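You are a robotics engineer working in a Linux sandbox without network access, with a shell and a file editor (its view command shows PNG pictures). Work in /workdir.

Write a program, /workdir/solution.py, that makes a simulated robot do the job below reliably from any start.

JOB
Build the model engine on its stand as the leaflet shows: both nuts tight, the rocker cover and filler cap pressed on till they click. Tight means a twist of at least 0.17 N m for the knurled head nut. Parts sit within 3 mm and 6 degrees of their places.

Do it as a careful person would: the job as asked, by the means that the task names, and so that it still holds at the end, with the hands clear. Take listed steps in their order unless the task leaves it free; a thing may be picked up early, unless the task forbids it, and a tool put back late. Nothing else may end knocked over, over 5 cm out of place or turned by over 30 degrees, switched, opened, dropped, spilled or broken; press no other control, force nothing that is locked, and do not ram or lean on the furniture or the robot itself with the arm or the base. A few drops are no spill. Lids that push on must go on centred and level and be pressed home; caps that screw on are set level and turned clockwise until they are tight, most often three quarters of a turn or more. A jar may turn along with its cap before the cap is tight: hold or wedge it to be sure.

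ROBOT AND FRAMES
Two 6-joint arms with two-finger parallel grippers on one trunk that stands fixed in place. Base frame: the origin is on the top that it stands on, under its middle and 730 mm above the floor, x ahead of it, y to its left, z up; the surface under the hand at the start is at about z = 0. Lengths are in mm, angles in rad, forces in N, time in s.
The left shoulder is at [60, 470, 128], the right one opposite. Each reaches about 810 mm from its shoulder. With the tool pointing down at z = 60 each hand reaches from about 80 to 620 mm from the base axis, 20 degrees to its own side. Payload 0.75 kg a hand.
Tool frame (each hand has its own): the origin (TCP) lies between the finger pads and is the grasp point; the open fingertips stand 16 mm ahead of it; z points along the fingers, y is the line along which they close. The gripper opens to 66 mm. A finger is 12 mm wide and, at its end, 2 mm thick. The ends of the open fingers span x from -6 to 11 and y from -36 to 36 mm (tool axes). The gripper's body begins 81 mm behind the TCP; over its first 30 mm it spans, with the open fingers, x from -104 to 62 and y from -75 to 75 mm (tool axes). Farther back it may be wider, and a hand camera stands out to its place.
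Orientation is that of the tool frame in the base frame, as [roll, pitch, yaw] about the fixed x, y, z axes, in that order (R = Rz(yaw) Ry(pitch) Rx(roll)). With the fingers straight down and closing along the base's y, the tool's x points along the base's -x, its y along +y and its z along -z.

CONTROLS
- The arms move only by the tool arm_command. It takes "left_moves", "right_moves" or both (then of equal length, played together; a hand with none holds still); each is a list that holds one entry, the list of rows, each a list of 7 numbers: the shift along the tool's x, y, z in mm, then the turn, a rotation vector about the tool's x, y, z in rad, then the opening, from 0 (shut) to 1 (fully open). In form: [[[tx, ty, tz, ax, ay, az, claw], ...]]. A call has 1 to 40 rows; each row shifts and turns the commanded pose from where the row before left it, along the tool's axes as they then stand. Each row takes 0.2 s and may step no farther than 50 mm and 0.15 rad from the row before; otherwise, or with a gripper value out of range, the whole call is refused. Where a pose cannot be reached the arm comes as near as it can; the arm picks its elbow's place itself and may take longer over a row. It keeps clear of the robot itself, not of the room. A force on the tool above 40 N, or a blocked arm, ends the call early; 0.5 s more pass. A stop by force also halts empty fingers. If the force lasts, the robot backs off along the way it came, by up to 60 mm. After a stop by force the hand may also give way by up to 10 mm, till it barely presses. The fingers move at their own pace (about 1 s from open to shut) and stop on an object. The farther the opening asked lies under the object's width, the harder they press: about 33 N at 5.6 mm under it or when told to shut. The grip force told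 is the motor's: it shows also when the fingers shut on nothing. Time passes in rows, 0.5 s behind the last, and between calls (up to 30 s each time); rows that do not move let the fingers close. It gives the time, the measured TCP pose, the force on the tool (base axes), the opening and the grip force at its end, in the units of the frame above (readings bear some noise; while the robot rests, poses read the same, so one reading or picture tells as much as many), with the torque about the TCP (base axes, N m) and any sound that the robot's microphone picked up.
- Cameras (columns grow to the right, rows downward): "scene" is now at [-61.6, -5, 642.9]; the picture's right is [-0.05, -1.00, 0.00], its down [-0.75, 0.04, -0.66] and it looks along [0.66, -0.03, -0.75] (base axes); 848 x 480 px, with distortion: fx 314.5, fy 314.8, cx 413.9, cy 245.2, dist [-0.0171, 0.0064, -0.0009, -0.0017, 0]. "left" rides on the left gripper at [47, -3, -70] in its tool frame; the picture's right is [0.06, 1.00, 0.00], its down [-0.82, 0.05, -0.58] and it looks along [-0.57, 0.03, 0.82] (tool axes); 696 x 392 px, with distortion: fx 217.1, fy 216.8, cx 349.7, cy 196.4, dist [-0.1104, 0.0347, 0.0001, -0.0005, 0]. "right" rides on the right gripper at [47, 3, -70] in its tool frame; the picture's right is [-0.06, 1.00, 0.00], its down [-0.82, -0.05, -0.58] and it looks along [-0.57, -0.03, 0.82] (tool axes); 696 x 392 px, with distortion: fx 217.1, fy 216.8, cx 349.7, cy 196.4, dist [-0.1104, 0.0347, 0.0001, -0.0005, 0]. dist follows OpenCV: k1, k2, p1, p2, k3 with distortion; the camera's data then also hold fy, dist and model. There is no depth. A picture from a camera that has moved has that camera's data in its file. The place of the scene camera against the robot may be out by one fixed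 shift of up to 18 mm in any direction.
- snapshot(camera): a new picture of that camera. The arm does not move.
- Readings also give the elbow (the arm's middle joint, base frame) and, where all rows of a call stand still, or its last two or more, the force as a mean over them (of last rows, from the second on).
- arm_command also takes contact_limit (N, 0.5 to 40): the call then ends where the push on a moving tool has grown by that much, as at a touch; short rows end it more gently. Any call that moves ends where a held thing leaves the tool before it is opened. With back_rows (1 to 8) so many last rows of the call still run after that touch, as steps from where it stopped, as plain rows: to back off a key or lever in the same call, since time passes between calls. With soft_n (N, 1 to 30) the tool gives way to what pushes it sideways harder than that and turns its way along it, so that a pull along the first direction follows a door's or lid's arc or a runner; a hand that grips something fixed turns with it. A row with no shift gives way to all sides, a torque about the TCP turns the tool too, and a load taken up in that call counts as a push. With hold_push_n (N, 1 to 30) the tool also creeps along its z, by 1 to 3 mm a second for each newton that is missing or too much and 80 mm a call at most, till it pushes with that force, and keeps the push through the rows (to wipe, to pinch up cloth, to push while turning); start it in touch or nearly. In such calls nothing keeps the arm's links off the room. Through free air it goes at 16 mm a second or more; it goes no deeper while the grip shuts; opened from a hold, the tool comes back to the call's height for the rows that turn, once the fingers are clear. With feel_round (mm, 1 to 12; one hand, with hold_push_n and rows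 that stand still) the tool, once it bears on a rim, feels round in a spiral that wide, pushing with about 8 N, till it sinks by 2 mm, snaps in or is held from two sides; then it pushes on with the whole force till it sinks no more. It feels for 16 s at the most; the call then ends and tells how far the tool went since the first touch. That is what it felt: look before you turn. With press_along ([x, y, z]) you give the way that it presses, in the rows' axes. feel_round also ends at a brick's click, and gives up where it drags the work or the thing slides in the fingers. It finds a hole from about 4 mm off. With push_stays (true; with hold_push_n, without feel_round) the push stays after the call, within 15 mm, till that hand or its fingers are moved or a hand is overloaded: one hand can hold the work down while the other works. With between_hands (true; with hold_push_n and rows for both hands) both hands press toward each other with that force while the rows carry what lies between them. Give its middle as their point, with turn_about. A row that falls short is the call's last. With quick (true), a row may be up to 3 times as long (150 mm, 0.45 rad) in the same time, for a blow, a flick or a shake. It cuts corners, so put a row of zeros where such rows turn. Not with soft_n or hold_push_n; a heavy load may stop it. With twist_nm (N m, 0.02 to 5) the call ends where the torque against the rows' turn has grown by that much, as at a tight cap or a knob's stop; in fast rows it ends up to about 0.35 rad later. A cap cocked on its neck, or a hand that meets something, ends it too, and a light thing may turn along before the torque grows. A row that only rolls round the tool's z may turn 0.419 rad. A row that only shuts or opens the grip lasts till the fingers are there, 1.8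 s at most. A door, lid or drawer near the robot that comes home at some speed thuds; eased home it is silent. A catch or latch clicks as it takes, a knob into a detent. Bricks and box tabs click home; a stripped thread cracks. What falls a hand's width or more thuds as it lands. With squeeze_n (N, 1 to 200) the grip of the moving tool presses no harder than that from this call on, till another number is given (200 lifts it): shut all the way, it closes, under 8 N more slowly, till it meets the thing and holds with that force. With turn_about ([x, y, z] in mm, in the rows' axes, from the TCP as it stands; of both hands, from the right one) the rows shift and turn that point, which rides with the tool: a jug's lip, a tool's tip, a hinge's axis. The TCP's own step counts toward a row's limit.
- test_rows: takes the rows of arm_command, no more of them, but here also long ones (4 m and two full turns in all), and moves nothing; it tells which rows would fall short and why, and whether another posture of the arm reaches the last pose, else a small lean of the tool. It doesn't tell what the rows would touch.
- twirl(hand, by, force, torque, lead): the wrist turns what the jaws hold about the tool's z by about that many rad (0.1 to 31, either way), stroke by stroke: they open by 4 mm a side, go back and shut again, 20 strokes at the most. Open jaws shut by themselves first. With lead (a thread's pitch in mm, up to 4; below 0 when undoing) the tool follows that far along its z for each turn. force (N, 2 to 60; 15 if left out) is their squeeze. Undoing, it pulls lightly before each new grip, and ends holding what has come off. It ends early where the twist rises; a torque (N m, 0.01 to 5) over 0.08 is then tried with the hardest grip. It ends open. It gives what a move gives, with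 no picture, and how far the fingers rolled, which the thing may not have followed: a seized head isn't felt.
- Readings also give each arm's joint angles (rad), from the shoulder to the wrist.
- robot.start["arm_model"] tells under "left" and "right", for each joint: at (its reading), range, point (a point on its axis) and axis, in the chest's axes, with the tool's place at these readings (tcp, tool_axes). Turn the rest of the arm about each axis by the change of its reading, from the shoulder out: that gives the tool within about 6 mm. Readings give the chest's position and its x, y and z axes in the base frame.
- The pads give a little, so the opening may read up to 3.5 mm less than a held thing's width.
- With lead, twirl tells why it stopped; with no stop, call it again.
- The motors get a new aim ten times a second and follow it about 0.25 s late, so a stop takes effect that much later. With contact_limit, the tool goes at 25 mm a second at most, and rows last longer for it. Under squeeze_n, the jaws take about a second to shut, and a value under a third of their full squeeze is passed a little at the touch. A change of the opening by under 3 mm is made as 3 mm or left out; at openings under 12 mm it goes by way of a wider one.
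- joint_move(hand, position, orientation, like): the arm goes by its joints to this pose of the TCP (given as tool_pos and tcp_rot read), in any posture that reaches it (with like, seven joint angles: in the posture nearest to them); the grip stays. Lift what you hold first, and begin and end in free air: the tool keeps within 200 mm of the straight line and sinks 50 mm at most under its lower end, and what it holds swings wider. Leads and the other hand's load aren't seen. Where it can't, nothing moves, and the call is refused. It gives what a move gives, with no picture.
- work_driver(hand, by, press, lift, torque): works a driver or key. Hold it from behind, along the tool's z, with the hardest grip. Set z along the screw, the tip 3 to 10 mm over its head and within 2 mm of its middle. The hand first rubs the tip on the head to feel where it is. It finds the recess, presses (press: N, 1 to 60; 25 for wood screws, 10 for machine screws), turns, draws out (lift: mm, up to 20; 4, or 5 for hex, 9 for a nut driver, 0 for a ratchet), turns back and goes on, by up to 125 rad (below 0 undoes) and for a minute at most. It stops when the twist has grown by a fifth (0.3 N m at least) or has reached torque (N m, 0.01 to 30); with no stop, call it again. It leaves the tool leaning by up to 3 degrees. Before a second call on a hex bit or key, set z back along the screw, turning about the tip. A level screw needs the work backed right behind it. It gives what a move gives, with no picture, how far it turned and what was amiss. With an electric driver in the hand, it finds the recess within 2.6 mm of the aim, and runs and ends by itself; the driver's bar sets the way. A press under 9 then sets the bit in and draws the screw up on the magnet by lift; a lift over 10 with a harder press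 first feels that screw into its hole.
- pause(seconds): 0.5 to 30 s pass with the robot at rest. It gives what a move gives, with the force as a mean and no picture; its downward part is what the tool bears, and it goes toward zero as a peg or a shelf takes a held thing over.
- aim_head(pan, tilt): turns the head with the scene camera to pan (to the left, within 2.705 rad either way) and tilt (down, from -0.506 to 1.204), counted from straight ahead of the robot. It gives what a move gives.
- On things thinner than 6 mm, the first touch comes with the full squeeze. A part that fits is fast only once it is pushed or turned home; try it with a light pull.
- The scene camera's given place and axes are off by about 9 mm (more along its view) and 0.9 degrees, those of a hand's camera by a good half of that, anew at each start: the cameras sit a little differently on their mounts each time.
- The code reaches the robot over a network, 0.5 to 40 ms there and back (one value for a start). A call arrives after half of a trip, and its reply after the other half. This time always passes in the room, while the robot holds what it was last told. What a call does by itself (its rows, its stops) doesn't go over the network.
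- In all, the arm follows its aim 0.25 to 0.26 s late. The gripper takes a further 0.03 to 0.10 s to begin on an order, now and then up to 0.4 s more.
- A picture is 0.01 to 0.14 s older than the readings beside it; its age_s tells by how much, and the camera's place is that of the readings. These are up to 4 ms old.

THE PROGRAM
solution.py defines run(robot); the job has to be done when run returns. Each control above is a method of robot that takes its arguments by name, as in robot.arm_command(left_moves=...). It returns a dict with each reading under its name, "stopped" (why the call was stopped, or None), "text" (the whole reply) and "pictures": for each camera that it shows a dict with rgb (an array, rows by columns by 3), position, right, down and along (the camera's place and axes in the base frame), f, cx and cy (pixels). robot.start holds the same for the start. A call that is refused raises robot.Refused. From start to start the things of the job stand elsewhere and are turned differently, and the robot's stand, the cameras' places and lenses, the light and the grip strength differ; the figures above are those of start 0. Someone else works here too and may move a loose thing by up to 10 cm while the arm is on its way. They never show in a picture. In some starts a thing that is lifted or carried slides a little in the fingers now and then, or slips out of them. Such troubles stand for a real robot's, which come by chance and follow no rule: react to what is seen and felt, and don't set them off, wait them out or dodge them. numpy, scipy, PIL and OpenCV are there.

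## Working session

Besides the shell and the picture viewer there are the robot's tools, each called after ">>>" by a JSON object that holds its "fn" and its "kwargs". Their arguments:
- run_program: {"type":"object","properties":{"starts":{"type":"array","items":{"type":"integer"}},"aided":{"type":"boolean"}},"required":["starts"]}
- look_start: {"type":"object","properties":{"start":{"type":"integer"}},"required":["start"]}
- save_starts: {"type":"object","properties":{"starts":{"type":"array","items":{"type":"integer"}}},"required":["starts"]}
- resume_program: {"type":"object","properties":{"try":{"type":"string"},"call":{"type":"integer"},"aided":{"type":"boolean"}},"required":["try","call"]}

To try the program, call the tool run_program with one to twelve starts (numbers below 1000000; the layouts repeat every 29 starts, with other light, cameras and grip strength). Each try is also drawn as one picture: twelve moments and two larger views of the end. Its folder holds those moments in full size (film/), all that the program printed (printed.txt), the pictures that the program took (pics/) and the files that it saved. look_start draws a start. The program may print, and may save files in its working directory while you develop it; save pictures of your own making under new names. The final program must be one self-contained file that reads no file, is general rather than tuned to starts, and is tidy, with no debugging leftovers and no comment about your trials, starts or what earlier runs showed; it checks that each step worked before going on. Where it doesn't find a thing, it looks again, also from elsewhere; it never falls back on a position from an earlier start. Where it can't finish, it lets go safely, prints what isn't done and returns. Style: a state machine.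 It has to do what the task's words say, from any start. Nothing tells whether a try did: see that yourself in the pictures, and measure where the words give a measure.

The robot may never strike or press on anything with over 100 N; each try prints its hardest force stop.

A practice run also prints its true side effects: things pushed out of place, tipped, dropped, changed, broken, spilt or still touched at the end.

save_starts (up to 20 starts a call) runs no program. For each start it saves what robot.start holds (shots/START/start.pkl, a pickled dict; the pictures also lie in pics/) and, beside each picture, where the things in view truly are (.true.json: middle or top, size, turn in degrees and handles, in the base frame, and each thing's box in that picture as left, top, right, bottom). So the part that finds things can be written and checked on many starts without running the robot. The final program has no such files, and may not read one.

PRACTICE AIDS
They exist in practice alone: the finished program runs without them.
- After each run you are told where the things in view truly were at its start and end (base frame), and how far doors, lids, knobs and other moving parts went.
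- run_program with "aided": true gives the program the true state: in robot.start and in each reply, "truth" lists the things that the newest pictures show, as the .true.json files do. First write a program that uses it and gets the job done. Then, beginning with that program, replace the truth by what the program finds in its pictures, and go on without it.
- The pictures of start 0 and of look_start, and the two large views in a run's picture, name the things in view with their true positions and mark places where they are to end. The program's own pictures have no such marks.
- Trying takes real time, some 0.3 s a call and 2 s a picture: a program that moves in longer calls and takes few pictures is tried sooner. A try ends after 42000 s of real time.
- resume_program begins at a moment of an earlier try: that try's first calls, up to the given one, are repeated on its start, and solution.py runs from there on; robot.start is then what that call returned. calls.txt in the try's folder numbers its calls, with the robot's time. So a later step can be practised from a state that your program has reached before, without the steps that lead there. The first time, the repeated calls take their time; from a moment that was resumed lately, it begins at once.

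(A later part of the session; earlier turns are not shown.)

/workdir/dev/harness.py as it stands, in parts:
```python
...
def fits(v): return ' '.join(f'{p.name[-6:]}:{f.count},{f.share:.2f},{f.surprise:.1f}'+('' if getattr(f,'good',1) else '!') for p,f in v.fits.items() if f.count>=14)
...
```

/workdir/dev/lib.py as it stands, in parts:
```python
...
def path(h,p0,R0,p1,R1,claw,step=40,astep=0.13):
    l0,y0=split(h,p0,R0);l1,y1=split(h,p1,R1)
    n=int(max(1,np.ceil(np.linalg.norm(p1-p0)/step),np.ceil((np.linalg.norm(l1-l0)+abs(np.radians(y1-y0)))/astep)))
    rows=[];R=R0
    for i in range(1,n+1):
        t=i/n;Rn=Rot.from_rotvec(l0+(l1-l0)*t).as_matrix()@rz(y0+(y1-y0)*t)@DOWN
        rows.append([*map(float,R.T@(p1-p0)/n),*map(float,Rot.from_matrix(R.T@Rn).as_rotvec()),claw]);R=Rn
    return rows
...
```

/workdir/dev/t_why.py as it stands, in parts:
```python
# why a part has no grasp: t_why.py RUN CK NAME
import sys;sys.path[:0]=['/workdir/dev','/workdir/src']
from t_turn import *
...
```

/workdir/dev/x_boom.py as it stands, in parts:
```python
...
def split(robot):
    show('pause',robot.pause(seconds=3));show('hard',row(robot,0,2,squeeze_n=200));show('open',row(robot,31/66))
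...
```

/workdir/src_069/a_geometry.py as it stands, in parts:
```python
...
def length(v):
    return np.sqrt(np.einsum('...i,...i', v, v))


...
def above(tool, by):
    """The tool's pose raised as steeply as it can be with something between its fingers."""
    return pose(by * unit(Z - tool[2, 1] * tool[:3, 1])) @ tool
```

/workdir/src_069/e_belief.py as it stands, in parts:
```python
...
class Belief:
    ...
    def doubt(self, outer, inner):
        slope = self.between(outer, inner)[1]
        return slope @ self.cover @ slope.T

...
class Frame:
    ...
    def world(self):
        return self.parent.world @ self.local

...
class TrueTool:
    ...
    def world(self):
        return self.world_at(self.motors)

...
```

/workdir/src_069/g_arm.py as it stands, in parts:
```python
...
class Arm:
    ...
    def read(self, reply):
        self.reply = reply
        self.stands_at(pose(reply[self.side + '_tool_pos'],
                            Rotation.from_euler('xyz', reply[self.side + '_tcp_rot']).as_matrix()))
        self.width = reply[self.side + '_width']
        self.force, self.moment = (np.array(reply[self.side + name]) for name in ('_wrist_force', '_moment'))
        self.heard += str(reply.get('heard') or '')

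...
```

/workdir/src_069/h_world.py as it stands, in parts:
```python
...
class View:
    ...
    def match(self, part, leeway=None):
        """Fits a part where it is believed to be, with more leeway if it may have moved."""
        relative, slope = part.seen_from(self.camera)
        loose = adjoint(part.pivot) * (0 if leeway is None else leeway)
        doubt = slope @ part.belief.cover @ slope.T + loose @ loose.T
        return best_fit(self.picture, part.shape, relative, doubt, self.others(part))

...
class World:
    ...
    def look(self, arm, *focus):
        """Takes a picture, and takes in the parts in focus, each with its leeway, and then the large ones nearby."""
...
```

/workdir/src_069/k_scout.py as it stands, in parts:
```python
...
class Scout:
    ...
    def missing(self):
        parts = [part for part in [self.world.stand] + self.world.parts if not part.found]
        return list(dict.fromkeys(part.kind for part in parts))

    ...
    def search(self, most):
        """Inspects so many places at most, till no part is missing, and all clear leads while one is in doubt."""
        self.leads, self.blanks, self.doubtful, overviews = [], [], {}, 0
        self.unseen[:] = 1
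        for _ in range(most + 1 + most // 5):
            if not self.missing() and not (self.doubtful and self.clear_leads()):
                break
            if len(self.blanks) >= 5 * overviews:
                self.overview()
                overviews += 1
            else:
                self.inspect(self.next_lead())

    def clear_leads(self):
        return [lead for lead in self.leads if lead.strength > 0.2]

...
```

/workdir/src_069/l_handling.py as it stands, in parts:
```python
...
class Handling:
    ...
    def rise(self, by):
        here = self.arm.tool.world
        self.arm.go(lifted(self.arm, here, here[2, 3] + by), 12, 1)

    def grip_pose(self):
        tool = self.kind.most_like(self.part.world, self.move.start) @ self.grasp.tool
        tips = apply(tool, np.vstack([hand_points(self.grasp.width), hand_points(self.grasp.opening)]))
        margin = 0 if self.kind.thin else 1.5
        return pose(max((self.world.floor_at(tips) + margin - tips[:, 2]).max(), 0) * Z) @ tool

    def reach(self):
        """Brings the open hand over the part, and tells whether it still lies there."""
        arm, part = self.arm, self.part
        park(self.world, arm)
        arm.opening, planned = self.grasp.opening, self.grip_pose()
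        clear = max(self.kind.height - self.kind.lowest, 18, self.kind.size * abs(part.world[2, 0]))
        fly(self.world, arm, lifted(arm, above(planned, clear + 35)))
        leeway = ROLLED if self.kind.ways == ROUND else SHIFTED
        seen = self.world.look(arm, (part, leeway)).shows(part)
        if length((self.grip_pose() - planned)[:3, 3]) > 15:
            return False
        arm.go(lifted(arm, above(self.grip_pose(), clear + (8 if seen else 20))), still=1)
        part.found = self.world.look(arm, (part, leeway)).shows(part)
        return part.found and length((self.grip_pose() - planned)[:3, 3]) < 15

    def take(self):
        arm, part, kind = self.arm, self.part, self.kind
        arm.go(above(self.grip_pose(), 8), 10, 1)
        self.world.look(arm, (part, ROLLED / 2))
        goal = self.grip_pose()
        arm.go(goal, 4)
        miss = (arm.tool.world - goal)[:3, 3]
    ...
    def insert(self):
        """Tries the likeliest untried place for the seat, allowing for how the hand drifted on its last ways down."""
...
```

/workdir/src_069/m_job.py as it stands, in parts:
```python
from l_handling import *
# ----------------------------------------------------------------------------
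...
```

```bash
cd /workdir && cat > dev/stats.py <<'EOF'
import re,glob,sys,numpy as np,collections
low=collections.defaultdict(list);last=collections.defaultdict(list)
for f in sorted(sum((glob.glob(f'/workdir/runs/{r}_*/log.txt') for r in sys.argv[1:]),[])):
    L=open(f).read().split('\n');run=f.split('/')[-2].replace('_start','_')
    for i,l in enumerate(L):
        m=re.match(r'  ADOPT (.*?) ([\d.]+) (\w+) me \[(.*?)\].* T([\d.]+) \| true \[(.*?)\].* T(\d+)',l)
        if m:
            d=np.linalg.norm(np.array(m[4].split(),float)-np.array(m[6].split(','),float));bad=d>30
            if float(m[2])<.45 or bad: low[m[1]].append(f"{m[2]}{'!'+run+str(np.array(m[4].split(),float).round())+'T'+m[5] if bad else ''}")
        if l.startswith('      take'):
            m=re.search(r'\[(\d+)\] look \w +(.*?):(\d+),([\d.]+)',L[i-1])
            if m: last[m[2]].append((float(m[4]),int(m[3]),run,m[1]))
for k,v in low.items(): print(k,sorted(v))
for k,v in last.items(): print(k,len(v),sorted(v)[:4])
EOF
python3 dev/stats.py 058 064 065 067 068 069; sed -n 19,75p runs/069_start481/log.txt | grep -v look | cut -c1-170
```

```text
stand ['0.45!064_450[ 364. -201.   39.]T0.0', '0.45!064_450[ 364. -201.   39.]T0.0', '0.45!064_450[ 364. -201.   39.]T0.0', '0.45!064_450[ 364. -201.   39.]T0.0', '0.46!064_450[ 364. -201.   39.]T0.0', '0.46!064_450[ 364. -201.   39.]T0.0', '0.49!064_450[ 364. -200.   39.]T0.0', '0.59!067_461[359. -39.  39.]T0.0', '0.61!058_443[368. -31.  39.]T0.0', '0.62!065_461[361. -40.  39.]T0.1', '0.62!065_471[377. -40.  39.]T0.0', '0.63!058_438[375.   2.  39.]T0.0', '0.63!058_441[317. -68.  45.]T1.8', '0.63!064_449[401. -30.  39.]T0.1', '0.63!064_453[364. -46.  39.]T0.0', '0.63!065_462[350. -28.  39.]T0.0', '0.63!065_465[371. -37.  39.]T0.0', '0.63!068_474[401.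 -36.  39.]T0.0', '0.63!069_478[410.  -5.  39.]T0.1', '0.64!058_445[410. -28.  39.]T0.1', '0.64!064_451[414. -43.  39.]T0.1', '0.65!058_436[360. -32.  39.]T0.0', '0.65!058_439[349. -31.  39.]T0.0', '0.65!058_442[362. -42.  39.]T0.0', '0.65!064_454[359. -34.  39.]T0.0', '0.65!067_465[372. -36.  39.]T0.0', '0.65!069_480[396. -25.  39.]T0.0', '0.66!065_463[261. -52.  39.]T0.6', '0.66!065_468[348. -32.  39.]T0.1', '0.66!067_468[348. -32.  39.]T0.1', '0.66!068_473[361. -37.  39.]T0.1', '0.66!069_476[382. -37.  39.]T0.1', '0.66!069_481[346. -27.  39.]T0.0', '0.67!058_444[361. -16.  39.]T0.1', '0.67!058_447[364. -46.  39.]T0.1', '0.67!064_450[356. -32.  39.]T0.0', '0.67!065_460[349. -12.  39.]T0.0', '0.67!065_467[375.   4.  39.]T0.0', '0.67!065_470[334. -79.  40.]T0.3', '0.67!068_472[371. -36.  39.]T0.1', '0.67!069_479[365. -30.  39.]T0.1', '0.67!069_483[352. -21.  39.]T0.0', '0.68!067_463[261. -52.  39.]T0.6', '0.69!058_440[ 257. -105.   40.]T0.2', '0.69!064_452[341. -40.  39.]T0.0', '0.69!065_466[ 261. -175.   40.]T0.2', '0.69!069_484[383. -38.  39.]T0.1', '0.69!069_485[371. -43.  39.]T0.1', '0.69!069_487[295. -37.  40.]T0.1', '0.71!058_437[ 269. -165.   40.]T0.5', '0.71!064_459[298. -34.  39.]T0.2', '0.71!069_482[359. -59.  39.]T0.1', '0.72!064_457[291. -39.  40.]T0.2', '0.72!064_458[277. -38.  38.]T2.5', '0.72!065_464[257. -23.  40.]T0.6', '0.72!065_469[250. -90.  40.]T0.4', '0.72!069_486[283. -38.  40.]T0.2', '0.73!058_446[400. -42.  39.]T0.0', '0.73!064_456[370. -40.  39.]T0.0', '0.73!068_475[390. -51.  39.]T0.0', '0.74!064_455[373. -42.  39.]T0.1']
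exhaust stack ['0.32!064_453[ 549. -249.    9.]T90.2', '0.32!068_472[ 539. -246.    9.]T91.0', '0.32!069_481[ 536. -254.   18.]T84.9', '0.36!064_454[ 553. -196.    8.]T91.1', '0.37!069_481[ 544. -265.    7.]T93.0', '0.42', '0.43', '0.43', '0.43']
nut ['0.33!064_450[ 435. -294.   21.]T89.4', '0.34!064_450[ 436. -293.   21.]T92.0', '0.35!064_450[ 434. -290.   21.]T90.7', '0.35!064_450[ 435. -292.   21.]T91.6', '0.43!064_450[ 445. -298.   21.]T87.9']
head ['0.32!068_473[ 543. -175.   67.]T89.9', '0.33!068_473[ 544. -160.   71.]T91.8', '0.36', '0.41', '0.44']
piston ['0.32']
diator 58 [(0.43, 159, '067_463', '166'), (0.52, 153, '067_468', '129'), (0.59, 125, '058_438', '85'), (0.6, 124, '069_484', '88')]
filter 62 [(0.62, 72, '064_453', '134'), (0.64, 22, '065_461', '148'), (0.64, 68, '069_476', '413'), (0.66, 68, '064_455', '143')]
block 67 [(0.53, 224, '065_469', '262'), (0.6, 140, '068_473', '201'), (0.67, 189, '065_466', '305'), (0.7, 207, '067_465', '308')]
piston 222 [(0.01, 74, '069_482', '281'), (0.44, 72, '058_441', '499'), (0.46, 67, '058_441', '545'), (0.51, 74, '058_438', '254')]
gasket 48 [(0.86, 200, '064_449', '479'), (0.89, 193, '065_463', '387'), (0.89, 194, '069_478', '405'), (0.89, 200, '058_439', '393')]
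head 66 [(0.38, 154, '068_473', '364'), (0.38, 157, '068_473', '343'), (0.6, 137, '068_474', '175'), (0.66, 271, '058_440', '494')]
nut 102 [(0.58, 54, '058_437', '1003'), (0.58, 54, '065_466', '997'), (0.72, 54, '064_450', '811'), (0.77, 54, '069_478', '605')]
cover 65 [(0.62, 107, '067_461', '976'), (0.64, 111, '067_468', '496'), (0.65, 111, '067_468', '524'), (0.69, 154, '067_461', '956')]
er cap 48 [(0.8, 40, '065_464', '945'), (0.82, 39, '069_483', '1008'), (0.82, 40, '065_460', '827'), (0.83, 39, '065_462', '849')]
stack 46 [(0.38, 92, '069_481', '948'), (0.41, 91, '058_444', '969'), (0.43, 89, '069_476', '1291'), (0.43, 91, '065_463', '743')]
leaner 50 [(0.46, 67, '065_468', '983'), (0.5, 69, '064_453', '801'), (0.51, 68, '069_479', '889'), (0.52, 69, '069_480', '911')]
stand 24 [(0.52, 197, '064_453', '75'), (0.56, 140, '069_484', '72'), (0.56, 200, '058_441', '87'), (0.59, 176, '069_480', '68')]
== [27] t=57 real=74 SEARCH radiator 
  inspect [373.3 356.4  14. ]
   sight [('piston', 90, 0.72), ('piston', 90, 0.32), ('piston', 180, 0.22), ('air cleaner', 90, 0.19)]
   sight [('piston', 90, 0.7), ('piston', 90, 0.69), ('piston', 90, 0.36), ('piston', 90, 0.36)]
  ADOPT piston 0.70 True me [374.4 365.   10.7] z10.5 y83.8 T89.0 | true [370.0, 370.0, 10.0] [-4.0, 24.0] y-5.0 T90
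  inspect [274.8 323.7  14. ]
   sight [('piston', 0, 0.73), ('piston', 180, 0.38)]
  ADOPT piston 0.73 True me [293.4 329.4  19. ] z7.0 y2.4 T0.6 | true [289.0, 335.0, 21.0] [9.0, 33.0] y-77.0 T0
  inspect [333.3 289.1  14. ]
   sight [('piston', 0, 0.75), ('piston', 180, 0.31)]
  ADOPT piston 0.75 True me [345.2 300.7  20.9] z8.9 y1.6 T0.0 | true [342.0, 306.0, 21.0] [9.0, 33.0] y32.0 T0
  inspect [271.5 124.4  14. ]
   sight [('piston', 0, 0.74), ('piston', 180, 0.31)]
  ADOPT piston 0.74 True me [262.2 121.3  20.9] z8.9 y0.0 T0.0 | true [260.0, 127.0, 21.0] [9.0, 33.0] y-171.0 T0
  inspect [251.2  67.2  14. ]
   sight [('oil filter', 0, 0.7), ('oil filter', 180, 0.33)]
  ADOPT oil filter 0.70 True me [244.7  68.2  26. ] z9.0 y-0.0 T0.0 | true [243.0, 73.0, 26.0] [9.0, 43.0] y-164.0 T0
  inspect [ 311.1 -271.6   14. ]
   sight [('filler cap', 0, 0.76), ('filler cap', 90, 0.49), ('filler cap', 90, 0.43), ('filler cap', 90, 0.39)]
  ADOPT filler cap 0.76 True me [ 310.  -272.8   16. ] z9.0 y-0.5 T0.0 | true [311.0, -267.0, 16.0] [9.0, 23.0] y48.0 T0
  inspect [ 201.2 -317.    14. ]
   sight [('nut', 0, 0.8), ('nut', 90, 0.42), ('nut', 180, 0.37)]
  ADOPT nut 0.80 True me [ 198. -308.   16.] z9.0 y0.4 T0.0 | true [199.0, -303.0, 16.0] [9.0, 23.0] y3.0 T0
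  inspect [ 540.8 -285.1   14. ]
   sight [('exhaust stack', 90, 0.39), ('exhaust stack', 180, 0.37), ('exhaust stack', 90, 0.31), ('exhaust stack', 90, 0.29)]
   sight [('exhaust stack', 90, 0.35), ('exhaust stack', 90, 0.35), ('exhaust stack', 90, 0.32), ('exhaust stack', 90, 0.32)]
   sight [('exhaust stack', 90, 0.32), ('exhaust stack', 90, 0.32), ('exhaust stack', 180, 0.29), ('exhaust stack', 180, 0.28)]
  ADOPT exhaust stack 0.32 True me [ 536.2 -253.9   17.9] z15.3 y-90.9 T84.9 | true [349.0, -417.0, 39.0] [9.0, 69.0] y67.0 T0
  inspect [ 532.1 -290.1   14. ]
   sight [('exhaust stack', 90, 0.34), ('exhaust stack', 90, 0.32), ('exhaust stack', 90, 0.28), ('exhaust stack', 90, 0.28)]
   sight [('exhaust stack', 180, 0.33), ('exhaust stack', 90, 0.28), ('exhaust stack', 90, 0.28), ('exhaust stack', 90, 0.26)]
   sight [('exhaust stack', 90, 0.32), ('exhaust stack', 180, 0.32), ('exhaust stack', 180, 0.31), ('exhaust stack', 90, 0.29)]
  inspect [ 309.6 -357.6   14. ]
   sight [('air cleaner', 0, 0.71)]
  ADOPT air cleaner 0.71 True me [ 307.8 -366.1   18. ] z9.0 y0.8 T0.0 | true [310.0, -360.0, 18.0] [9.0, 27.0] y86.0 T0
  inspect [ 430.4 -388.6   14. ]
   sight [('nut', 0, 0.74), ('nut', 180, 0.37), ('nut', 90, 0.29)]
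  ADOPT nut 0.74 True me [ 426.3 -382.5   16. ] z9.0 y-0.1 T0.0 | true [429.0, -375.0, 16.0] [9.0, 23.0] y12.0 T0
  inspect [ 373.9 -448.3   14. ]
```

```bash
cd /workdir && sed -n 48,90p runs/069_start481/log.txt | cut -c1-170 | grep -n -A3 "inspect \[ 540\|inspect \[ 373.9\|inspect" | tail -42 | head -60; cat dev/mont.py
```

```text
4:  inspect [ 540.8 -285.1   14. ]
5-  [48] look r board:43,0.98,1.1 head:142,0.69,0.8
6-   sight [('exhaust stack', 90, 0.39), ('exhaust stack', 180, 0.37), ('exhaust stack', 90, 0.31), ('exhaust stack', 90, 0.29)]
7-  [50] look r board:56,0.97,0.9 head:129,0.71,0.7
--
12:  inspect [ 532.1 -290.1   14. ]
13-  [54] look r board:40,0.97,0.5 head:163,0.69,0.4
14-   sight [('exhaust stack', 90, 0.34), ('exhaust stack', 90, 0.32), ('exhaust stack', 90, 0.28), ('exhaust stack', 90, 0.28)]
15-  [56] look r board:85,0.97,0.2 head:160,0.79,0.8
--
19:  inspect [ 309.6 -357.6   14. ]
20-  [60] look r board:76,0.95,0.8 head:307,0.66,0.6
21-   sight [('air cleaner', 0, 0.71)]
22-  ADOPT air cleaner 0.71 True me [ 307.8 -366.1   18. ] z9.0 y0.8 T0.0 | true [310.0, -360.0, 18.0] [9.0, 27.0] y86.0 T0
23:  inspect [ 430.4 -388.6   14. ]
24-  [62] look r board:41,0.92,0.6 head:85,0.65,1.1
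25-   sight [('nut', 0, 0.74), ('nut', 180, 0.37), ('nut', 90, 0.29)]
26-  ADOPT nut 0.74 True me [ 426.3 -382.5   16. ] z9.0 y-0.1 T0.0 | true [429.0, -375.0, 16.0] [9.0, 23.0] y12.0 T0
27:  inspect [ 373.9 -448.3   14. ]
28-  [64] look r board:43,0.87,1.0
29-== [64] t=123 real=155 CHOOSE radiator 
30-== [64] t=123 real=155 PICK radiator me [451.2 281.4  54.3] z9.3 y87.3 T0.1 | true [447.0, 289.0, 54.0] [9.0, 99.0] y-92.0 T0
# mont.py RUN calls... [-s scale] [-c x0,y0,x1,y1] [-n cols]: montage of a run's pictures -> pics/a.png
import sys,glob,cv2,numpy as np
a=sys.argv[1:];opt={}
for k in('-s','-c','-n'):
    if k in a: i=a.index(k);opt[k]=a[i+1];del a[i:i+2]
ims=[]
L=[l.split() for l in open(f'/workdir/runs/{a[0]}/calls.txt')];snaps=[int(l[0]) for l in L if l[-1]=='snapshot']
F=sorted((f for f in glob.glob(f'/workdir/runs/{a[0]}/pics/*.png') if '/000_' not in f),key=lambda f:int(f.split('/')[-1].split('_')[0]));F=dict(zip(snaps[::-1],F[::-1]))
for n in a[1:]:
    for f in [F[int(n)]]:
        im=cv2.imread(f)
        if '-c' in opt: x0,y0,x1,y1=map(int,opt['-c'].split(','));im=im[y0:y1,x0:x1]
        else: im=cv2.resize(im,(696,392))
        s=float(opt.get('-s',1));im=cv2.resize(im,None,fx=s,fy=s,interpolation=cv2.INTER_CUBIC if s>1 else cv2.INTER_AREA)
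        cv2.putText(im,n+f.split('_')[-1][0],(4,14),0,.5,(0,255,255),1);ims.append(im)
c=int(opt.get('-n',2))
while len(ims)%c: ims.append(ims[0]*0)
cv2.imwrite('/workdir/pics/a.png',np.vstack([np.hstack(ims[i:i+c]) for i in range(0,len(ims),c)]))
```

```bash
cd /workdir && python3 dev/mont.py 069_start481 48 50 60 64 && cat src/i_finding.py
```

```text
from h_world import *
# ----------------------------------------------------------------------------
# Finding the board and the parts without knowing where they are
# ----------------------------------------------------------------------------

BOARD_GRID = lattice(np.arange(-150, 151, 10), np.arange(-370, 371, 10), [BOARD_TOP])
CELL = 2.0
CELLS = lattice(np.arange(-280, 261, CELL), np.arange(-490, 491, CELL), [14]).reshape(-1, 491, 3)
LEVEL, LYING, LOOSE = spread((20, 20, 0.4), (0.2, 0.2, 8)), spread((1.5, 20, 20), (12, 2, 0.1)), spread((20, 20, 3), 8)
TUMBLED = spread(20, 10)


def find_board(view):
    """The board is the grey rectangle that has the green table all round it."""
    picture, board = view.picture, view.world.board
    into = inverse(view.camera.world)
    xs, ys = np.arange(60, 680, 4), np.arange(-600, 560, 4)
    colour = sample(picture.rgb, picture.project(apply(into, lattice(xs, ys, [BOARD_TOP]))).reshape(len(xs), -1, 2))
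    green = colour @ np.float32([-0.5, 1, -0.5]) / (colour.sum(2) + 20)
    green = np.clip(green, *np.percentile(green, (25, 75)))
    best = []
    for turn in np.arange(-12, 13) * DEG:
        cells = apply(spin(-turn), lattice(np.arange(-220, 221, 4), np.arange(-420, 421, 4), [0]))
        outside = (np.abs(cells[:, :2]) - BOARD_HALF).max(1).reshape(111, -1)
        pattern = np.sign(outside) * (np.abs(outside) < 22)
        pattern -= np.abs(pattern) * pattern.sum() / np.abs(pattern).sum()
        _, score, _, (j, i) = cv2.minMaxLoc(cv2.matchTemplate(green.astype('f4'), pattern.astype('f4'), cv2.TM_CCORR))
        best.append((score, turn, xs[i] + 220, ys[j] + 420))
    _, turn, x, y = max(best)
    board.put(GROUND, pose((x, y, 0)) @ spin(turn), spread((14, 14, 0.1), (0.01, 0.01, 1.5)))
    board.found = view.track(board)
    return board.found


def find_leaflet(view):
    """The leaflet stands somewhere behind the board."""
    leaflet = view.world.leaflet

    def put_at(aside):
        leaflet.put(view.world.board, pose((178, aside, 0)), spread((14, 22, 1), (0.1, 1, 2)))
        return view.match(leaflet).share

    put_at(max(range(-200, 201, 50), key=put_at))
    view.track(leaflet)


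def enter(view, part, seen, sigma):
    """Puts a part into the belief at the pose where a picture shows it."""
    belief = view.world.belief
    part.put(GROUND, seen, sigma)
    part.mounted = False
    relative, slope = part.seen_from(view.camera)
    fit = view.fits[part] = Fit(view.picture, part.shape, relative, slope @ belief.cover @ slope.T, relative,
                                view.others(part), (4, 3, 2, 1.5))
    part.found = bool(fit.share > 0.3)
    if part.found:
        belief.update(slope, fit.weight, fit.pull)
    return part.found


@dataclass
class Sighting:
    merit: float
    kind: Kind
    world: np.ndarray
    sigma: np.ndarray
    odds: float
    span: float = 0.0   # how many pixels of edge it explains

    @property
    def middle(self):
        return apply(self.world, self.kind.height / 2 * Z)

    def rests_like(self, other):
        return self.kind is other.kind and self.world[:3, 2] @ other.world[:3, 2] >= 0.85


class Finder:
    """Explains the sharp edges in a picture that belong to nothing known as missing parts."""

    def __init__(self, view):
        self.view, self.world, self.picture, self.eye = view, view.world, view.picture, view.camera.world
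        world, picture, board = self.world, self.picture, self.world.board.world
        self.into, self.others = inverse(self.eye), view.others(None)
        grid = apply(self.into @ board, BOARD_GRID)
        grid = grid[picture.shows(grid)]
        if len(grid) > 300:
            world.whites[view.camera] = np.median(sample(picture.rgb, picture.project(grid)[None])[0], 0) + 1
        self.white = world.whites.get(view.camera, np.full(3, 100.0))
        self.scale = picture.focal[0] / (1.15 * self.eye[2, 3])
        self.known = picture.blocked.copy()
        pieces = [apply(board, corners) for corners in FIXTURES.pieces()] + ROBOT.pieces()
        pieces += [apply(board, lattice((x - 3, x + 3), (y - 3, y + 3), (0, BOARD_TOP)))
                   for x, y in BOARD_HALF * lattice((-1, 1), (-1, 1))]
        for corners in pieces:
            picture.paint(self.known, apply(self.into, corners), round(2.4 + 2 * self.scale))
        for part in world.present():
            self.explain(part)
        self.cells = apply(board, CELLS)
        seen = apply(self.into, self.cells)
        behind = inverse(world.leaflet.world)
        self.pixels = picture.project(seen)
        self.shown = picture.shows(seen) & (length(seen) < 1.7 * self.eye[2, 3] + 20)
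        self.shown[self.shown] = ~LEAFLET.shape.hides(apply(behind, self.cells[self.shown]),
                                                      apply(behind, self.eye[:3, 3]), 2 + 3 / self.scale)

    def explain(self, part):
        for corners in part.shape.pieces():
            self.picture.paint(self.known, apply(self.into @ part.world, corners), round(2.4 + 3 * self.scale))

    def bare(self):
        """The cells of the table that this picture shows."""
        return self.shown & (sample(self.known, self.pixels, cv2.INTER_NEAREST) == 0)

    def spots(self, size):
        """Places round which unexplained edges run in all directions, the clearest first."""
        gx, gy = self.picture.slope(1)
        xx, xy, yy = ((a * b).sum(2) for a, b in ((gx, gx), (gx, gy), (gy, gy)))
        sharp = np.sqrt(xx + yy) + 1e-6
        weight = np.clip(sharp - max(0.15, 3 * np.median(sharp)), 0, 1) / sharp ** 2 * (self.known == 0)
        xx, xy, yy = (cv2.GaussianBlur(sample(weight * t, self.pixels) * self.bare(), (0, 0), 0.45 * size / CELL)
                      for t in (xx, xy, yy))
        odd, spots = (xx + yy - np.hypot(xx - yy, 2 * xy)) * np.sqrt(self.scale), []
        peaks = odd * (odd == cv2.dilate(odd, np.ones((7, 7))))
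        while len(spots) < 40 and peaks.max() > 0.06:
            column, row = cv2.minMaxLoc(peaks)[3]
            spots.append((float(peaks.max()), self.cells[row, column]))
            cv2.circle(peaks, (column, row), round(size / CELL), 0, -1)
        return spots

    def on_level(self, pixel, height):
        """Where the ray through a pixel meets a level plane."""
        ray = self.eye[:3, :3] @ self.picture.rays(pixel)[0]
        return self.eye[:3, 3] + ray * (height - self.eye[2, 3]) / min(ray[2], -0.01)

    def attitudes(self, kind, place):
        """The ways in which a part may rest near a place: axes, how firmly they are known, and how likely."""
        headings = [0] if kind.ways == ROUND else np.arange(0, 360 / kind.ways, 7.5) * DEG
        if kind.ways != ROUND and kind is not STAND and self.view.camera is not self.world.scene:
            tilts = [rot(tilt * DEG * axis) for tilt in (-150, -120, -90, -60, -30, 30, 60, 90, 120, 150)
                     for axis in (X, Y)] + [np.eye(3), DOWN]
            return [(rot(heading * Z) @ tilt, TUMBLED, 1.0)
                    for heading in headings for tilt in tilts if tilt[2, 2] > 0.3 or not kind.thin]
        ways = [(rot(heading * Z), LEVEL, 1.0) for heading in headings]
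        out, beyond = self.world.edge_near(place)
        if kind.ways == ROUND:
            for heading in np.arange(0, 360, 20) * DEG:
                toppled = np.cos(heading) > 0.7 and beyond > 0
                ways += [(rot((bearing(out) + heading) * Z) @ rot(90 * DEG * Y), LYING, 0.98 if toppled else 0.88)]
            ways += [(rot(np.pi * Y), LEVEL, 0.9)]
        if abs(beyond) < kind.size + 8 and kind.height < 20 and kind.name != 'gasket':
            tilts = (12, 26, 40, 54) if kind.ways == ROUND else (8, 18)
            ways += [(rot(tilt * DEG * cross(Z, out)) @ rot((bearing(out) + heading) * Z), LOOSE, 0.93)
                     for tilt in tilts for heading in headings]
        return ways

    def rested(self, kind, axes, pixel):
        """The pose with these axes that rests on the board or the table, with its middle at a pixel."""
        bulk = (kind.shape.corners - kind.height / 2 * Z) @ axes.T
        height, slanted = BOARD_TOP / 2 - bulk[:, 2].min(), 0.03 < abs(axes[2, 2]) < 0.998
        for _ in range(2):
            under = self.world.floor_at(self.on_level(pixel, height) + bulk * (1 if slanted else 0.5))
            height = (under - bulk[:, 2]).max() + {'gasket': RISERS, 'stand': FEET}.get(kind.name, 0)
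        return pose(self.on_level(pixel, height), axes) @ pose(-kind.height / 2 * Z)

    def tint_match(self, kind, relative):
        """How well the colours at a pose are those of a kind, from 0 to 1."""
        paints = kind.shape_at(self.eye @ relative).paints
        points = apply(relative, paints[:, :3])
        shown = ((unit(points) * (paints[:, 3:6] @ relative[:3, :3].T)).sum(1) < -0.25) & self.picture.shows(points)
        if not shown.any():
            return 0.7
        colour = sample(self.picture.rgb, self.picture.project(points[shown])[None])[0] / self.white + 0.01
        chroma, tint = colour / colour.sum(1)[:, None] - 1 / 3, paints[shown, 6:]
        alike = np.exp(-(length(unit(chroma) - unit(tint)) / 0.5) ** 2)
        alike *= np.clip(length(chroma) / (0.35 * length(tint) + 1e-9), 0, 1)
        alike = np.where(tint.any(1), alike, np.exp(-(length(chroma) / 0.08) ** 2))
        return np.maximum(alike, 0.7 * ((colour * self.white).min(1) > 200)).mean()

    def rib_match(self, kind, ribs, relative):
        """Tells the ends of a lying part apart: 1 where the shade changes more at its ribs than at the other end."""
        if ribs is None:
            return 1.0
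        facing = 6.5 * apply(spin(bearing(inverse(relative)[:3, 3])), ring(18)[np.arange(-2, 3)])
        low, high = (sample(self.picture.rgb, self.picture.project(apply(relative, facing + zs[:, None, None] * Z)))
                     for zs in np.r_[ribs, kind.height - ribs] + [[-0.8], [0.8]])
        here, there = np.abs(high - low).reshape(2, -1).mean(1) + 2
        return min(1.0, here / (1.6 * there))

    def judge(self, guess, turning=10):
        """Draws a guessed sighting onto the picture, turning it by about so many degrees at most, and rates it."""
        kind, start = guess.kind, self.into @ guess.world
        shape = kind.shape_at(guess.world)
        sigma = np.minimum(np.hypot(guess.sigma, spread(2, 0.7)), spread(5, turning))
        for share in (1, 0.6) if guess.sigma is TUMBLED else ():
            root = share * adjoint(pose(kind.height / 2 * Z)) * sigma
            start = best_fit(self.picture, shape, start, root @ root.T, self.others).relative
        fit = Fit(self.picture, shape, start, np.diag(sigma ** 2), start, self.others, (4, 3, 3, 2, 1.5))
        if not fit.share:
            return replace(guess, merit=0.0, span=0.0)
        whole = fit.count / fit.outline.facing
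        looks = self.tint_match(kind, fit.relative) * self.rib_match(kind, shape.ribs, fit.relative)
        turn = rotvec(start[:3, :3].T @ fit.relative[:3, :3]) * (guess.sigma[3:] > 3 * DEG)
        middle = self.picture.project(apply(fit.relative, kind.height / 2 * Z))
        gaps = np.minimum(length(np.diff(fit.outline.pixels, axis=0)), 2.5 * fit.outline.scale[1:])
        world = self.rested(kind, guess.world[:3, :3] @ rot(turn), middle)
        if guess.sigma is TUMBLED:
            world = self.eye @ fit.relative
            bulk = apply(world, kind.shape.corners)
            looks *= np.interp((self.world.floor_at(bulk) - bulk[:, 2]).max(), (3, 15), (1, 0.4))
        return replace(guess, merit=fit.share * guess.odds * np.sqrt(looks * whole), span=gaps @ fit.hits[1:],
                       world=world)

    def sight(self, kinds, place):
        """The best explanations of what shows at a place."""
        trials, sightings = [], []
        pixel = self.picture.project(apply(self.into, place))
        scale = self.picture.focal[0] / length(place - self.eye[:3, 3])
        for kind in kinds:
            radius = (0.8 * max(kind.size, kind.height / 2) + 8) * scale
            step = max(2.0, 2 * scale, radius / 14)
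            shifts = lattice(*[np.arange(-radius, radius + 1, step)] * 2)
            shifts = shifts[length(shifts) <= 1.05 * radius]
            for axes, sigma, odds in self.attitudes(kind, place):
                outline = Outline(self.picture, kind.shape_at(axes), self.into @ self.rested(kind, axes, pixel), ())
                if len(outline.points) >= 30:
                    pick = np.unique(np.linspace(0, len(outline.points) - 1, 50).astype(int))
                    scores = outline.scores(outline.pixels[pick] + shifts[:, None], pick, round(step / 2))
                    guess = self.rested(kind, axes, pixel + shifts[scores.argmax()])
                    tint = 0.2 + 0.8 * np.sqrt(self.tint_match(kind, self.into @ guess))
                    trials.append(Sighting(scores.max() * odds * tint, kind, guess, sigma, odds))
        trials = best_first(trials)
        for kind in kinds:
            sightings += [self.judge(trial) for trial in [trial for trial in trials if trial.kind is kind][:6]
                          if trial.merit > max(0.6 * trials[0].merit, 0.15)]
        return sightings

    def sight_near(self, kinds, place):
        """The best explanations first, sought once more round the best one where that lies off the place."""
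        sightings = self.sight(kinds, place)
        if sightings and length(((middle := ranked(sightings)[0].middle) - place)[:2]) > 7:
            sightings += self.sight(kinds, middle)
        return ranked(sightings)


def best_first(sightings):
    return sorted(sightings, key=lambda sighting: -sighting.merit)


def ranked(sightings):
    """The best first, where those that explain less of the picture than others count for less."""
    most = max([sighting.span for sighting in sightings], default=0) + 1e-6
    return best_first(replace(sighting, merit=sighting.merit * np.sqrt(sighting.span / most)) for sighting in sightings)


def distinct(sightings):
    """Leaves out those that say the same as an earlier one."""
    return [sighting for i, sighting in enumerate(sightings) if not any(
        sighting.rests_like(other) and length(sighting.middle - other.middle) < 2 for other in sightings[:i])]
```

View /workdir/pics/a.png

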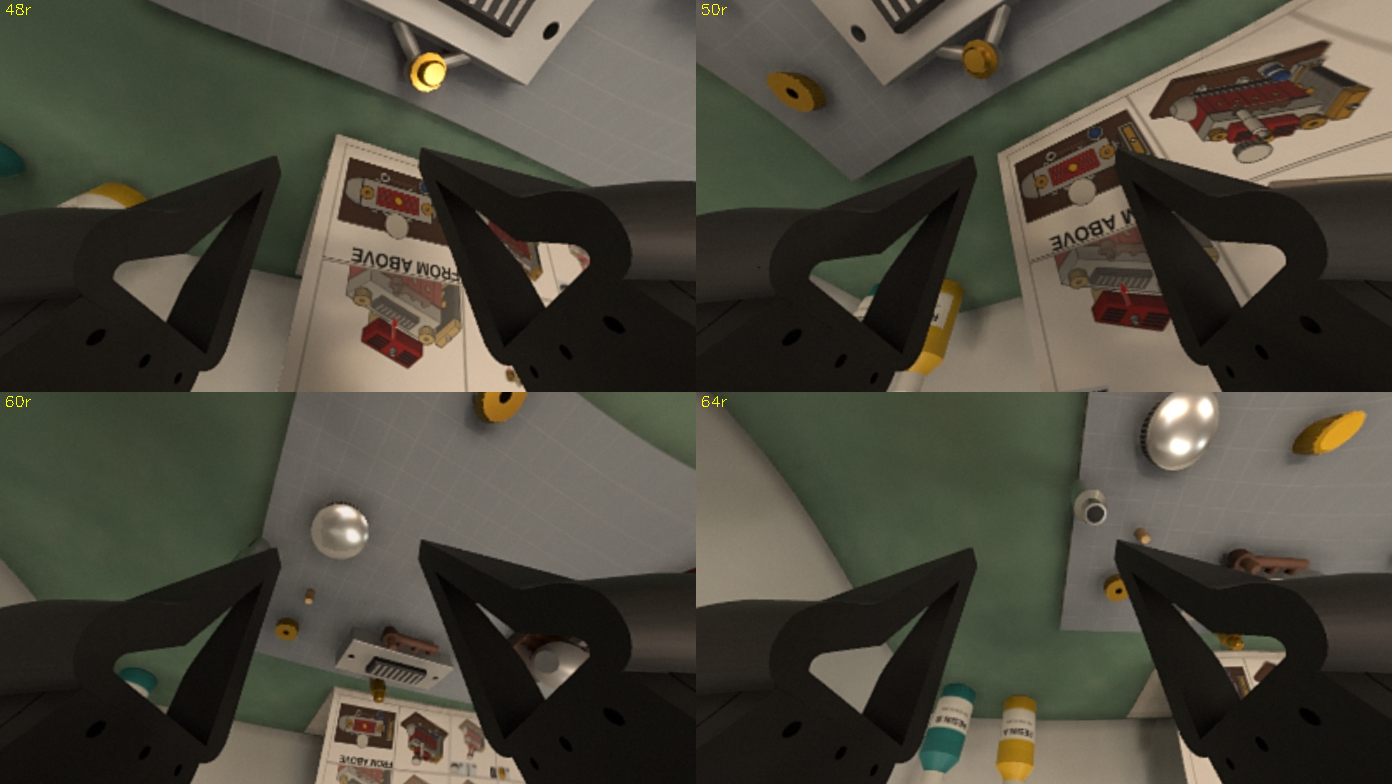

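```bash
cd /workdir && grep -n "class Fit" -A42 src/f_picture.py; cat > /tmp/e.py <<'EOF'
import sys;sys.path.insert(0,'/workdir/dev');from sub import *
sub('k_scout','''        """Inspects so many places at most, till no part is missing, and all clear leads while one is in doubt."""''','''        """Inspects so many places at most, till no part is missing or in doubt."""''')
sub('k_scout','''if not self.missing() and not (self.doubtful and self.clear_leads()):''','''if not self.missing() and not self.in_doubt():''')
sub('k_scout','''    def clear_leads(self):
''','''    def in_doubt(self):
        """A part that showed poorly may still turn up at a clear lead, and one that hardly showed, anywhere."""
        weakest = min(self.doubtful.values(), default=1)
        return (self.doubtful and self.clear_leads()) or (weakest < 0.4 and len(self.blanks) < 12)

    def clear_leads(self):
''')
sub('l_handling','''        return part.found and length((self.grip_pose() - planned)[:3, 3]) < 15

    def take(self):
        arm, part, kind = self.arm, self.part, self.kind
        arm.go(above(self.grip_pose(), 8), 10, 1)
        self.world.look(arm, (part, ROLLED / 2))
        goal = self.grip_pose()
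''','''        if not part.found or length((self.grip_pose() - planned)[:3, 3]) > 15:
            return False
        arm.go(above(self.grip_pose(), 8), 10, 1)
        fit = self.world.look(arm, (part, ROLLED / 2)).fits[part]
        if fit.count > 30 and fit.share < 0.2:
            part.found = False
            self.rise(clear + 20)
        return part.found

    def take(self):
        arm, part, kind, goal = self.arm, self.part, self.kind, self.grip_pose()
''')
sub('l_handling','"""Brings the open hand over the part, and tells whether it still lies there."""','"""Brings the open hand down to the part, and tells whether it still lies there."""')
EOF
python3 /tmp/e.py; for s in 476 479 483 485; do echo "-- $s"; dev/brief.sh 069_start$s | cut -c1-200; done
```

```text
116:class Fit:
117-    """A shape drawn onto the edges of a picture from a first guess, and held back by a prior."""
118-
119-    FEWEST = 14
120-    good = False
121-
122-    def __init__(self, picture, shape, prior, doubt, guess, others, reaches):
123-        self.relative, self.share, self.count, self.surprise = guess, 0.0, 0, 0.0
124-        stiffness = np.linalg.inv(widened(doubt))
125-        for turn, reach in enumerate(reaches):
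126-            if turn % 2 == 0:
127-                self.outline = outline = Outline(picture, shape, self.relative, others)
128-                self.count = len(outline.points)
129-                if self.count < self.FEWEST:
130-                    return
131-                edge = np.unique(outline.rows[:, 14], return_inverse=True)[1]
132-                noise = 0.3 ** 2 + np.bincount(edge)[edge] / 3 * (0.2 ** 2 + (0.1 * outline.scale) ** 2)
133-            outline.place(self.relative)
134-            offsets, clear = picture.edge_offsets(outline.pixels, outline.normals, outline.inks, reach)
135-            slope = np.einsum('ni,nij->nj', outline.normals, outline.motion)
136-            drift, step = twist_of(inverse(prior) @ self.relative), np.zeros(6)
137-            for tolerance in reach * np.array([1.0, 0.6, 0.5]):
138-                trust = clear / (1 + ((offsets - slope @ step) / tolerance) ** 2) ** 2 / noise
139-                self.weight, pull = slope.T @ (slope * trust[:, None]), slope.T @ (trust * offsets)
140-                step = np.linalg.solve(self.weight + stiffness, pull - stiffness @ drift)
141-            self.relative = self.relative @ nudge(step)
142-        self.shift = twist_of(inverse(prior) @ self.relative)
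143-        self.pull = (self.weight + stiffness) @ self.shift
144-        self.hits = clear * np.exp(-0.5 * ((offsets - slope @ step) / (0.55 + 0.1 * outline.scale)) ** 2)
145-        self.share = self.hits.mean()
146-        self.allow_for_flaws()
147-        change = np.linalg.solve(np.eye(6) + self.weight @ doubt, self.pull)
148-        self.surprise = np.sqrt(max(change @ doubt @ change, 0))
149-
150-    def allow_for_flaws(self):
151-        """No shape is exact, so its pose is trusted only so far, and less where few of its edges agree."""
152-        middle = self.outline.points.mean(0)
153-        size = np.sqrt(((self.outline.points - middle) ** 2).sum(1).mean())
154-        slip = (0.05 + 0.1 / self.outline.scale.mean()) / max(self.share, 0.1)
155-        view = inverse(self.relative)[:3, 3] - middle
156-        root = adjoint(pose(middle)) @ np.c_[np.diag([1, 1, 1] + [2 / size] * 3), np.r_[0.7 * view / size, NIL]] * slip
157-        damping = np.linalg.inv(np.eye(6) + self.weight @ root @ root.T)
158-        self.weight, self.pull = damping @ self.weight, damping @ self.pull
-- 476
++++++ SEARCH[27,t58]i+i+i+i+i+i+i+i+ii+i+
[59] adiator l0.6 [0,0] a end 0.4 [0.6 -0.2] 0.2 |0.77
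[112]  filter r1.8 [10,10]  SEARCH[117,t146]i+
[376]  filter r10.5 [24,23]  SET_DOWN[387,t178]
[407]  filter r4.9 [45,45]  SET_DOWN[418,t204]
[431]  filter r1.9 [10,10] aaaa end 1.1 [0.1 0.1] 0.0 |0.76
[463] block l2.2 [20,20] aaa t5.2/0.1 t-2.0/0.3 t-9.7/0.4 end 0.8 [-0. -0.7] 0.8 |0.9
[514] piston l1.2 [10,10] a end 15.1 [0.1 -0.2] 0.0 |0.98
[546] piston l1.5 [10,10] aa end 16.6 [0.4 -0.4] 0.1 |0.96
[589] piston l1.5 [20,20] a end 15.6 [0. 0.6] 0.0 |0.96
[751] piston l7.2 [1,0]  SET_DOWN[763,t460]
[788] piston l4.4 [45,45]  SET_DOWN[799,t487]
[808] piston r0.7 [0,0] aa end 15.8 [0.2 -0.1] 0.0 |0.96
[844] gasket l1.7 [20,20] aaa t5.7/0.2 t-2.4/1.0 t-8.7/0.2 t-14.0/0.0 |0.83[-0.2 -0.2 2. 0.1 0.3 -0. ]
[892] head r1.4 [10,10] aa t4.9/0.3 t2.2/0.5 t1.1/0.2 t-0.1/0.2 t-2.4/0.2 t-4.7/0.6 t-6.8/1.0 end 1.3 [-0. 0.9] 0.2 |0.77
[1001] nut l1.2 [10,10] aa end 6.9 [-0.1 -0.] 0.1.,.,.,.,.,.,.,, STOP[1078] the torque grew by th, T0.18,0.22,0.25,0.26] |0.8[0.2 0.1 2. -0.4 0.1 0. ]
[1109] nut r1.5 [10,10] a end 7.4 [-0.3 -0.1] 0.1.,.,.,,.,.,.,.,.,.,., STOP[1205] the torque grew by th,, T0.13,0.23,0.26,0.28] |0.74
[1223] r cover r0.8 [0,0] aaa SNAP end 0.6 [0.5 0.6] 0.5 |0.9
[1256] ler cap r0.5 [0,0] aa SNAP end 0.5 [-0.5 -0.2] 0.0 |0.87
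[1285] t stack r0.5 [0,0] aaa end 0.9 [1.5 0.4] 0.0 |0.71
[1319] cleaner r2.0 [11,15]  SET_DOWN[1330,t1143]
[1339] cleaner r1.0 [10,10] aaa end 0.7 [0.3 0.] 0.5 |0.57 FINISH[1371,t1189]
The engine is built.
END 1372 1192.5 2749 70
-- 479
++++++ SEARCH[27,t58]i+i+i+i+ii+i+i+i+ii+i+
[59] adiator l0.6 [0,0] a end 0.3 [0.3 0.1] 0.3 |0.81
[92]  filter l2.0 [20,20] aa end -0.5 [1.2 -0.2] 0.2 |0.95
[121] block l2.2 [20,20] aaa t2.5/0.4 t-1.2/0.2 t-7.6/0.2 end 0.8 [0.9 -0.8] 0.4 |0.92
[218] piston r0.9 [0,0] aa end 18.2 [0.2 0.9] 0.2 |0.91
[267] piston l1.6 [20,20] aaaa end 16.1 [0.2 -0.2] 0.1 |0.94
[308] piston l1.5 [20,20] aaaa end 15.5 [0.3 0.7] 0.0 |0.93
[348] piston l2.3 [30,30] a end 15.5 [0.2 -1.4] 0.1 |0.94
[387] gasket l1.7 [20,20] aaa t4.2/0.1 t-8.7/3.7 t-12.2/5.3 t-12.9/6.9 t-12.9/6.5 t-13.1/8.0 t-10.2/7.0 t-10.9/0.9 |0.63[15.1 3.3 7.8 2.9 8.3 -3.1] |0.76[1.2 -0.1 15.1 0.9 6.4 -1.2]
[450] head r1.4 [10,10] a t3.0/0.3 t-1.1/0.1 t-4.6/0.1 t-7.3/0.7 end 1.0 [-0.4 0.9] 0.1 |0.69
[544] nut l1.2 [10,10] aaa end 7.8 [-0.4 1.4] 0.0.,.,,.,,.,.,.,,,., STOP[629] the torque grew by th,, T0.17,0.22,0.24,0.26] |0.72[-0. 0.2 2.7 -0.2 -0. 0. ]
[669] nut r1.5 [10,10] a end 6.5 [0.5 0.7] 0.1.,.,,.,.,.,.,.,.,.,., STOP[765] the torque grew by th, T0.22,0.21,0.27,0.31] |0.66
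[784] r cover r0.8 [0,0] aaaa SNAP end 0.9 [0.4 0.5] 0.4 |0.87
[817] ler cap r0.5 [0,0] a SNAP end -0.5 [-0.1 0.1] 0.0 |0.89
[847] t stack r0.5 [0,0] aaaaaa end 1.0 [0.8 0.5] 0.0 |0.63
[883] cleaner r1.0 [10,10] aaaa end 0.4 [1.4 -0.1] 0.8 |0.45 FINISH[918,t1116]
The engine is built.
END 919 1119.6 2774 60
-- 483
++++++ SEARCH[27,t56]i+i+i+i+i+ii+ii+i+i+iii+
[71] adiator l0.6 [0,0] aaaaaa RIM-0.0 aaa end 0.2 [-0.2 -0.4] 0.0 |0.8
[125]  filter l1.9 [10,10] aa end 0.8 [0.2 -0.3] 0.0 |0.73
[154] block l1.8 [20,20] aa t5.3/0.0 t-0.9/0.2 t-8.7/0.4 end 0.4 [0.5 -0.7] 0.6 |0.87
[230] piston r1.1 [0,0] aa end 16.8 [-0.2 -0.1] 0.1 |0.96
[306] piston r0.5 [0,0] aa end 17.0 [-0.3 -0.4] 0.0 |0.9
[351] piston l1.5 [20,20] aa end 15.8 [0.3 -0.7] 0.1 |0.8[-0.4 0.2 1.6 -0.1 -0.2 0. ]
[418] piston l4.6 [37,52]  SET_DOWN[430,t427]
[447] piston r0.7 [0,0] aa end 15.2 [0.4 0.] 0.1 |0.95
[483] gasket l1.7 [20,20] a t2.3/4.1 t7.3/0.3 RIM-3.2 aaa t11.4/0.1 RIM0.9 aaa t6.2/0.3 t0.9/0.6 t-1.5/0.4 t-4.1/7.4 t1.7/0.5 t-3.8/0.5 t-7.3/0.1 t-11.3/0.3 |0.91
[595] head r1.4 [10,10] aaaaaa t11.7/0.2 RIM1.5 aaa t6.1/1.0 t2.6/1.4 t-0.6/0.6 t-2.0/1.1 t-2.6/1.5 t-2.7/2.0 t-3.4/2.8 t-2.3/0.3 t-5.4/0.6 end 0.9 [0.9 0.7] 0.2 |0.7
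[741] nut l1.2 [10,10] aaa end 7.8 [-0.2 0.5] 0.0.,.,,.,.,.,,.,., STOP[821] the torque grew by th, T0.15,0.22,0.24,0.29] |0.76
[842] nut r0.7 [0,0] aa end 7.3 [-0. -0.7] 0.1.,,.,,.,,.,,.,.,,.,.,.,,., STOP[945] the torque grew by th, T[0.0,0.18,0.25,0.25] |0.85[-1.5 -0.7 -3.5 -1.8 2.7 0. ]
[961] r cover r0.9 [0,0] aaaa SNAP end 0.6 [0.3 0.7] 0.5 |0.89
[1002] ler cap r0.5 [0,0] aa SNAP end 0.0 [-0.5 0.1] 0.1 |0.86
[1034] t stack r0.5 [0,0] aaaa end 0.9 [0.4 0.9] 0.1 |0.57
[1066] cleaner r1.0 [10,10] aa end 0.2 [0.8 0.2] 0.5 |0.5 FINISH[1096,t1216]
The engine is built.
END 1097 1219.3 3237 72
-- 485
++++++ SEARCH[27,t57]i+i+i+i+i+i+i+i+i+i+
[53] adiator r4.7 [10,10]  DRAG[62,t114]
[68] adiator l2.8 [40,40] aaa end 0.1 [-3.5 -11.2 0.1] 0.6 RIM-9.9 aaaaa end 0.7 [-1.2 -3.9] 0.3 |0.93
[190]  filter r1.9 [20,20] aaa end 0.3 [-0. 0.6] 0.1 |0.86
[222] block l2.1 [20,20] aaa t5.0/0.3 t-0.8/0.2 t-6.1/0.5 end 0.9 [-0.2 -0.7] 0.0 |0.91
[277] piston l1.3 [10,10]  THUD !!stopped in row 7 (left hand): the held thing left the tool; t RECOVER[290,t304] SEARCH[295,t311]i+
[303] piston l1.3 [10,10] aa end 16.0 [0.3 -0.2] 0.1 |0.98
[340] piston l1.0 [10,10] aa end 14.5 [0.2 0.1] 0.0 |0.98
[375] piston l1.4 [10,10] aa RIM0.9 a end 16.6 [0.3 0.4] 0.1 |0.97
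[430] piston l1.8 [20,20] aaa end 15.5 [0.4 0.] 0.1 |0.92[-0.5 0.1 1.9 -0.1 -0.2 0. ]
[471] gasket l1.7 [20,20] aaaa t3.9/0.4 t0.3/0.9 t-2.8/0.2 t-6.0/0.2 t-6.2/0.2 t-7.6/0.8 t-10.7/1.0 |0.9
[527] head r0.7 [0,0]  STOP[538] the held thing left t !!stopped in row 6 (right hand): the held thing left the tool;  RECOVER[538,t606] SEARCH[543,t614]i+
[549] head r0.7 [0,0]  STOP[559] the held thing left t !!stopped in row 6 (right hand): the held thing left the tool;  RECOVER[559,t651] SEARCH[564,t659]i+
[570] head r0.7 [1,0] a t3.1/0.5 t-1.2/0.6 t-4.6/0.3 t-9.4/0.1 end 1.1 [-0.5 1.1] 0.3 |0.71
[634] nut r0.7 [0,0] aa end 6.8 [-0.2 0.2] 0.2.,,.,.,,.,.,.,.,, STOP[710] the torque grew by th, T0.26,0.21,0.29,0.31] |0.69
[732] nut r1.3 [10,10] aa end 6.8 [-0.2 0.3] 0.0.,,.,.,.,.,.,., STOP[810] the torque grew by th,,, T0.18,0.22,0.26,0.3] |0.81
[850] r cover r1.7 [2,8]  SET_DOWN[862,t1095]
[871] r cover r0.7 [0,0] a SNAP end -0.0 [0.2 -0.5] 0.3 |0.9
[898] ler cap r0.5 [0,1] a SNAP end 0.2 [-0.7 -0.3] 0.0 |0.87
[926] t stack r1.0 [10,10] aaa end 0.2 [0.2 1.5] 0.2 |0.53
[966] cleaner r0.6 [0,0] aaa end -0.7 [-0.5 0.6] 0.3 |0.48 FINISH[999,t1228]
The engine is built.
END 1000 1233.3 2730 102
```

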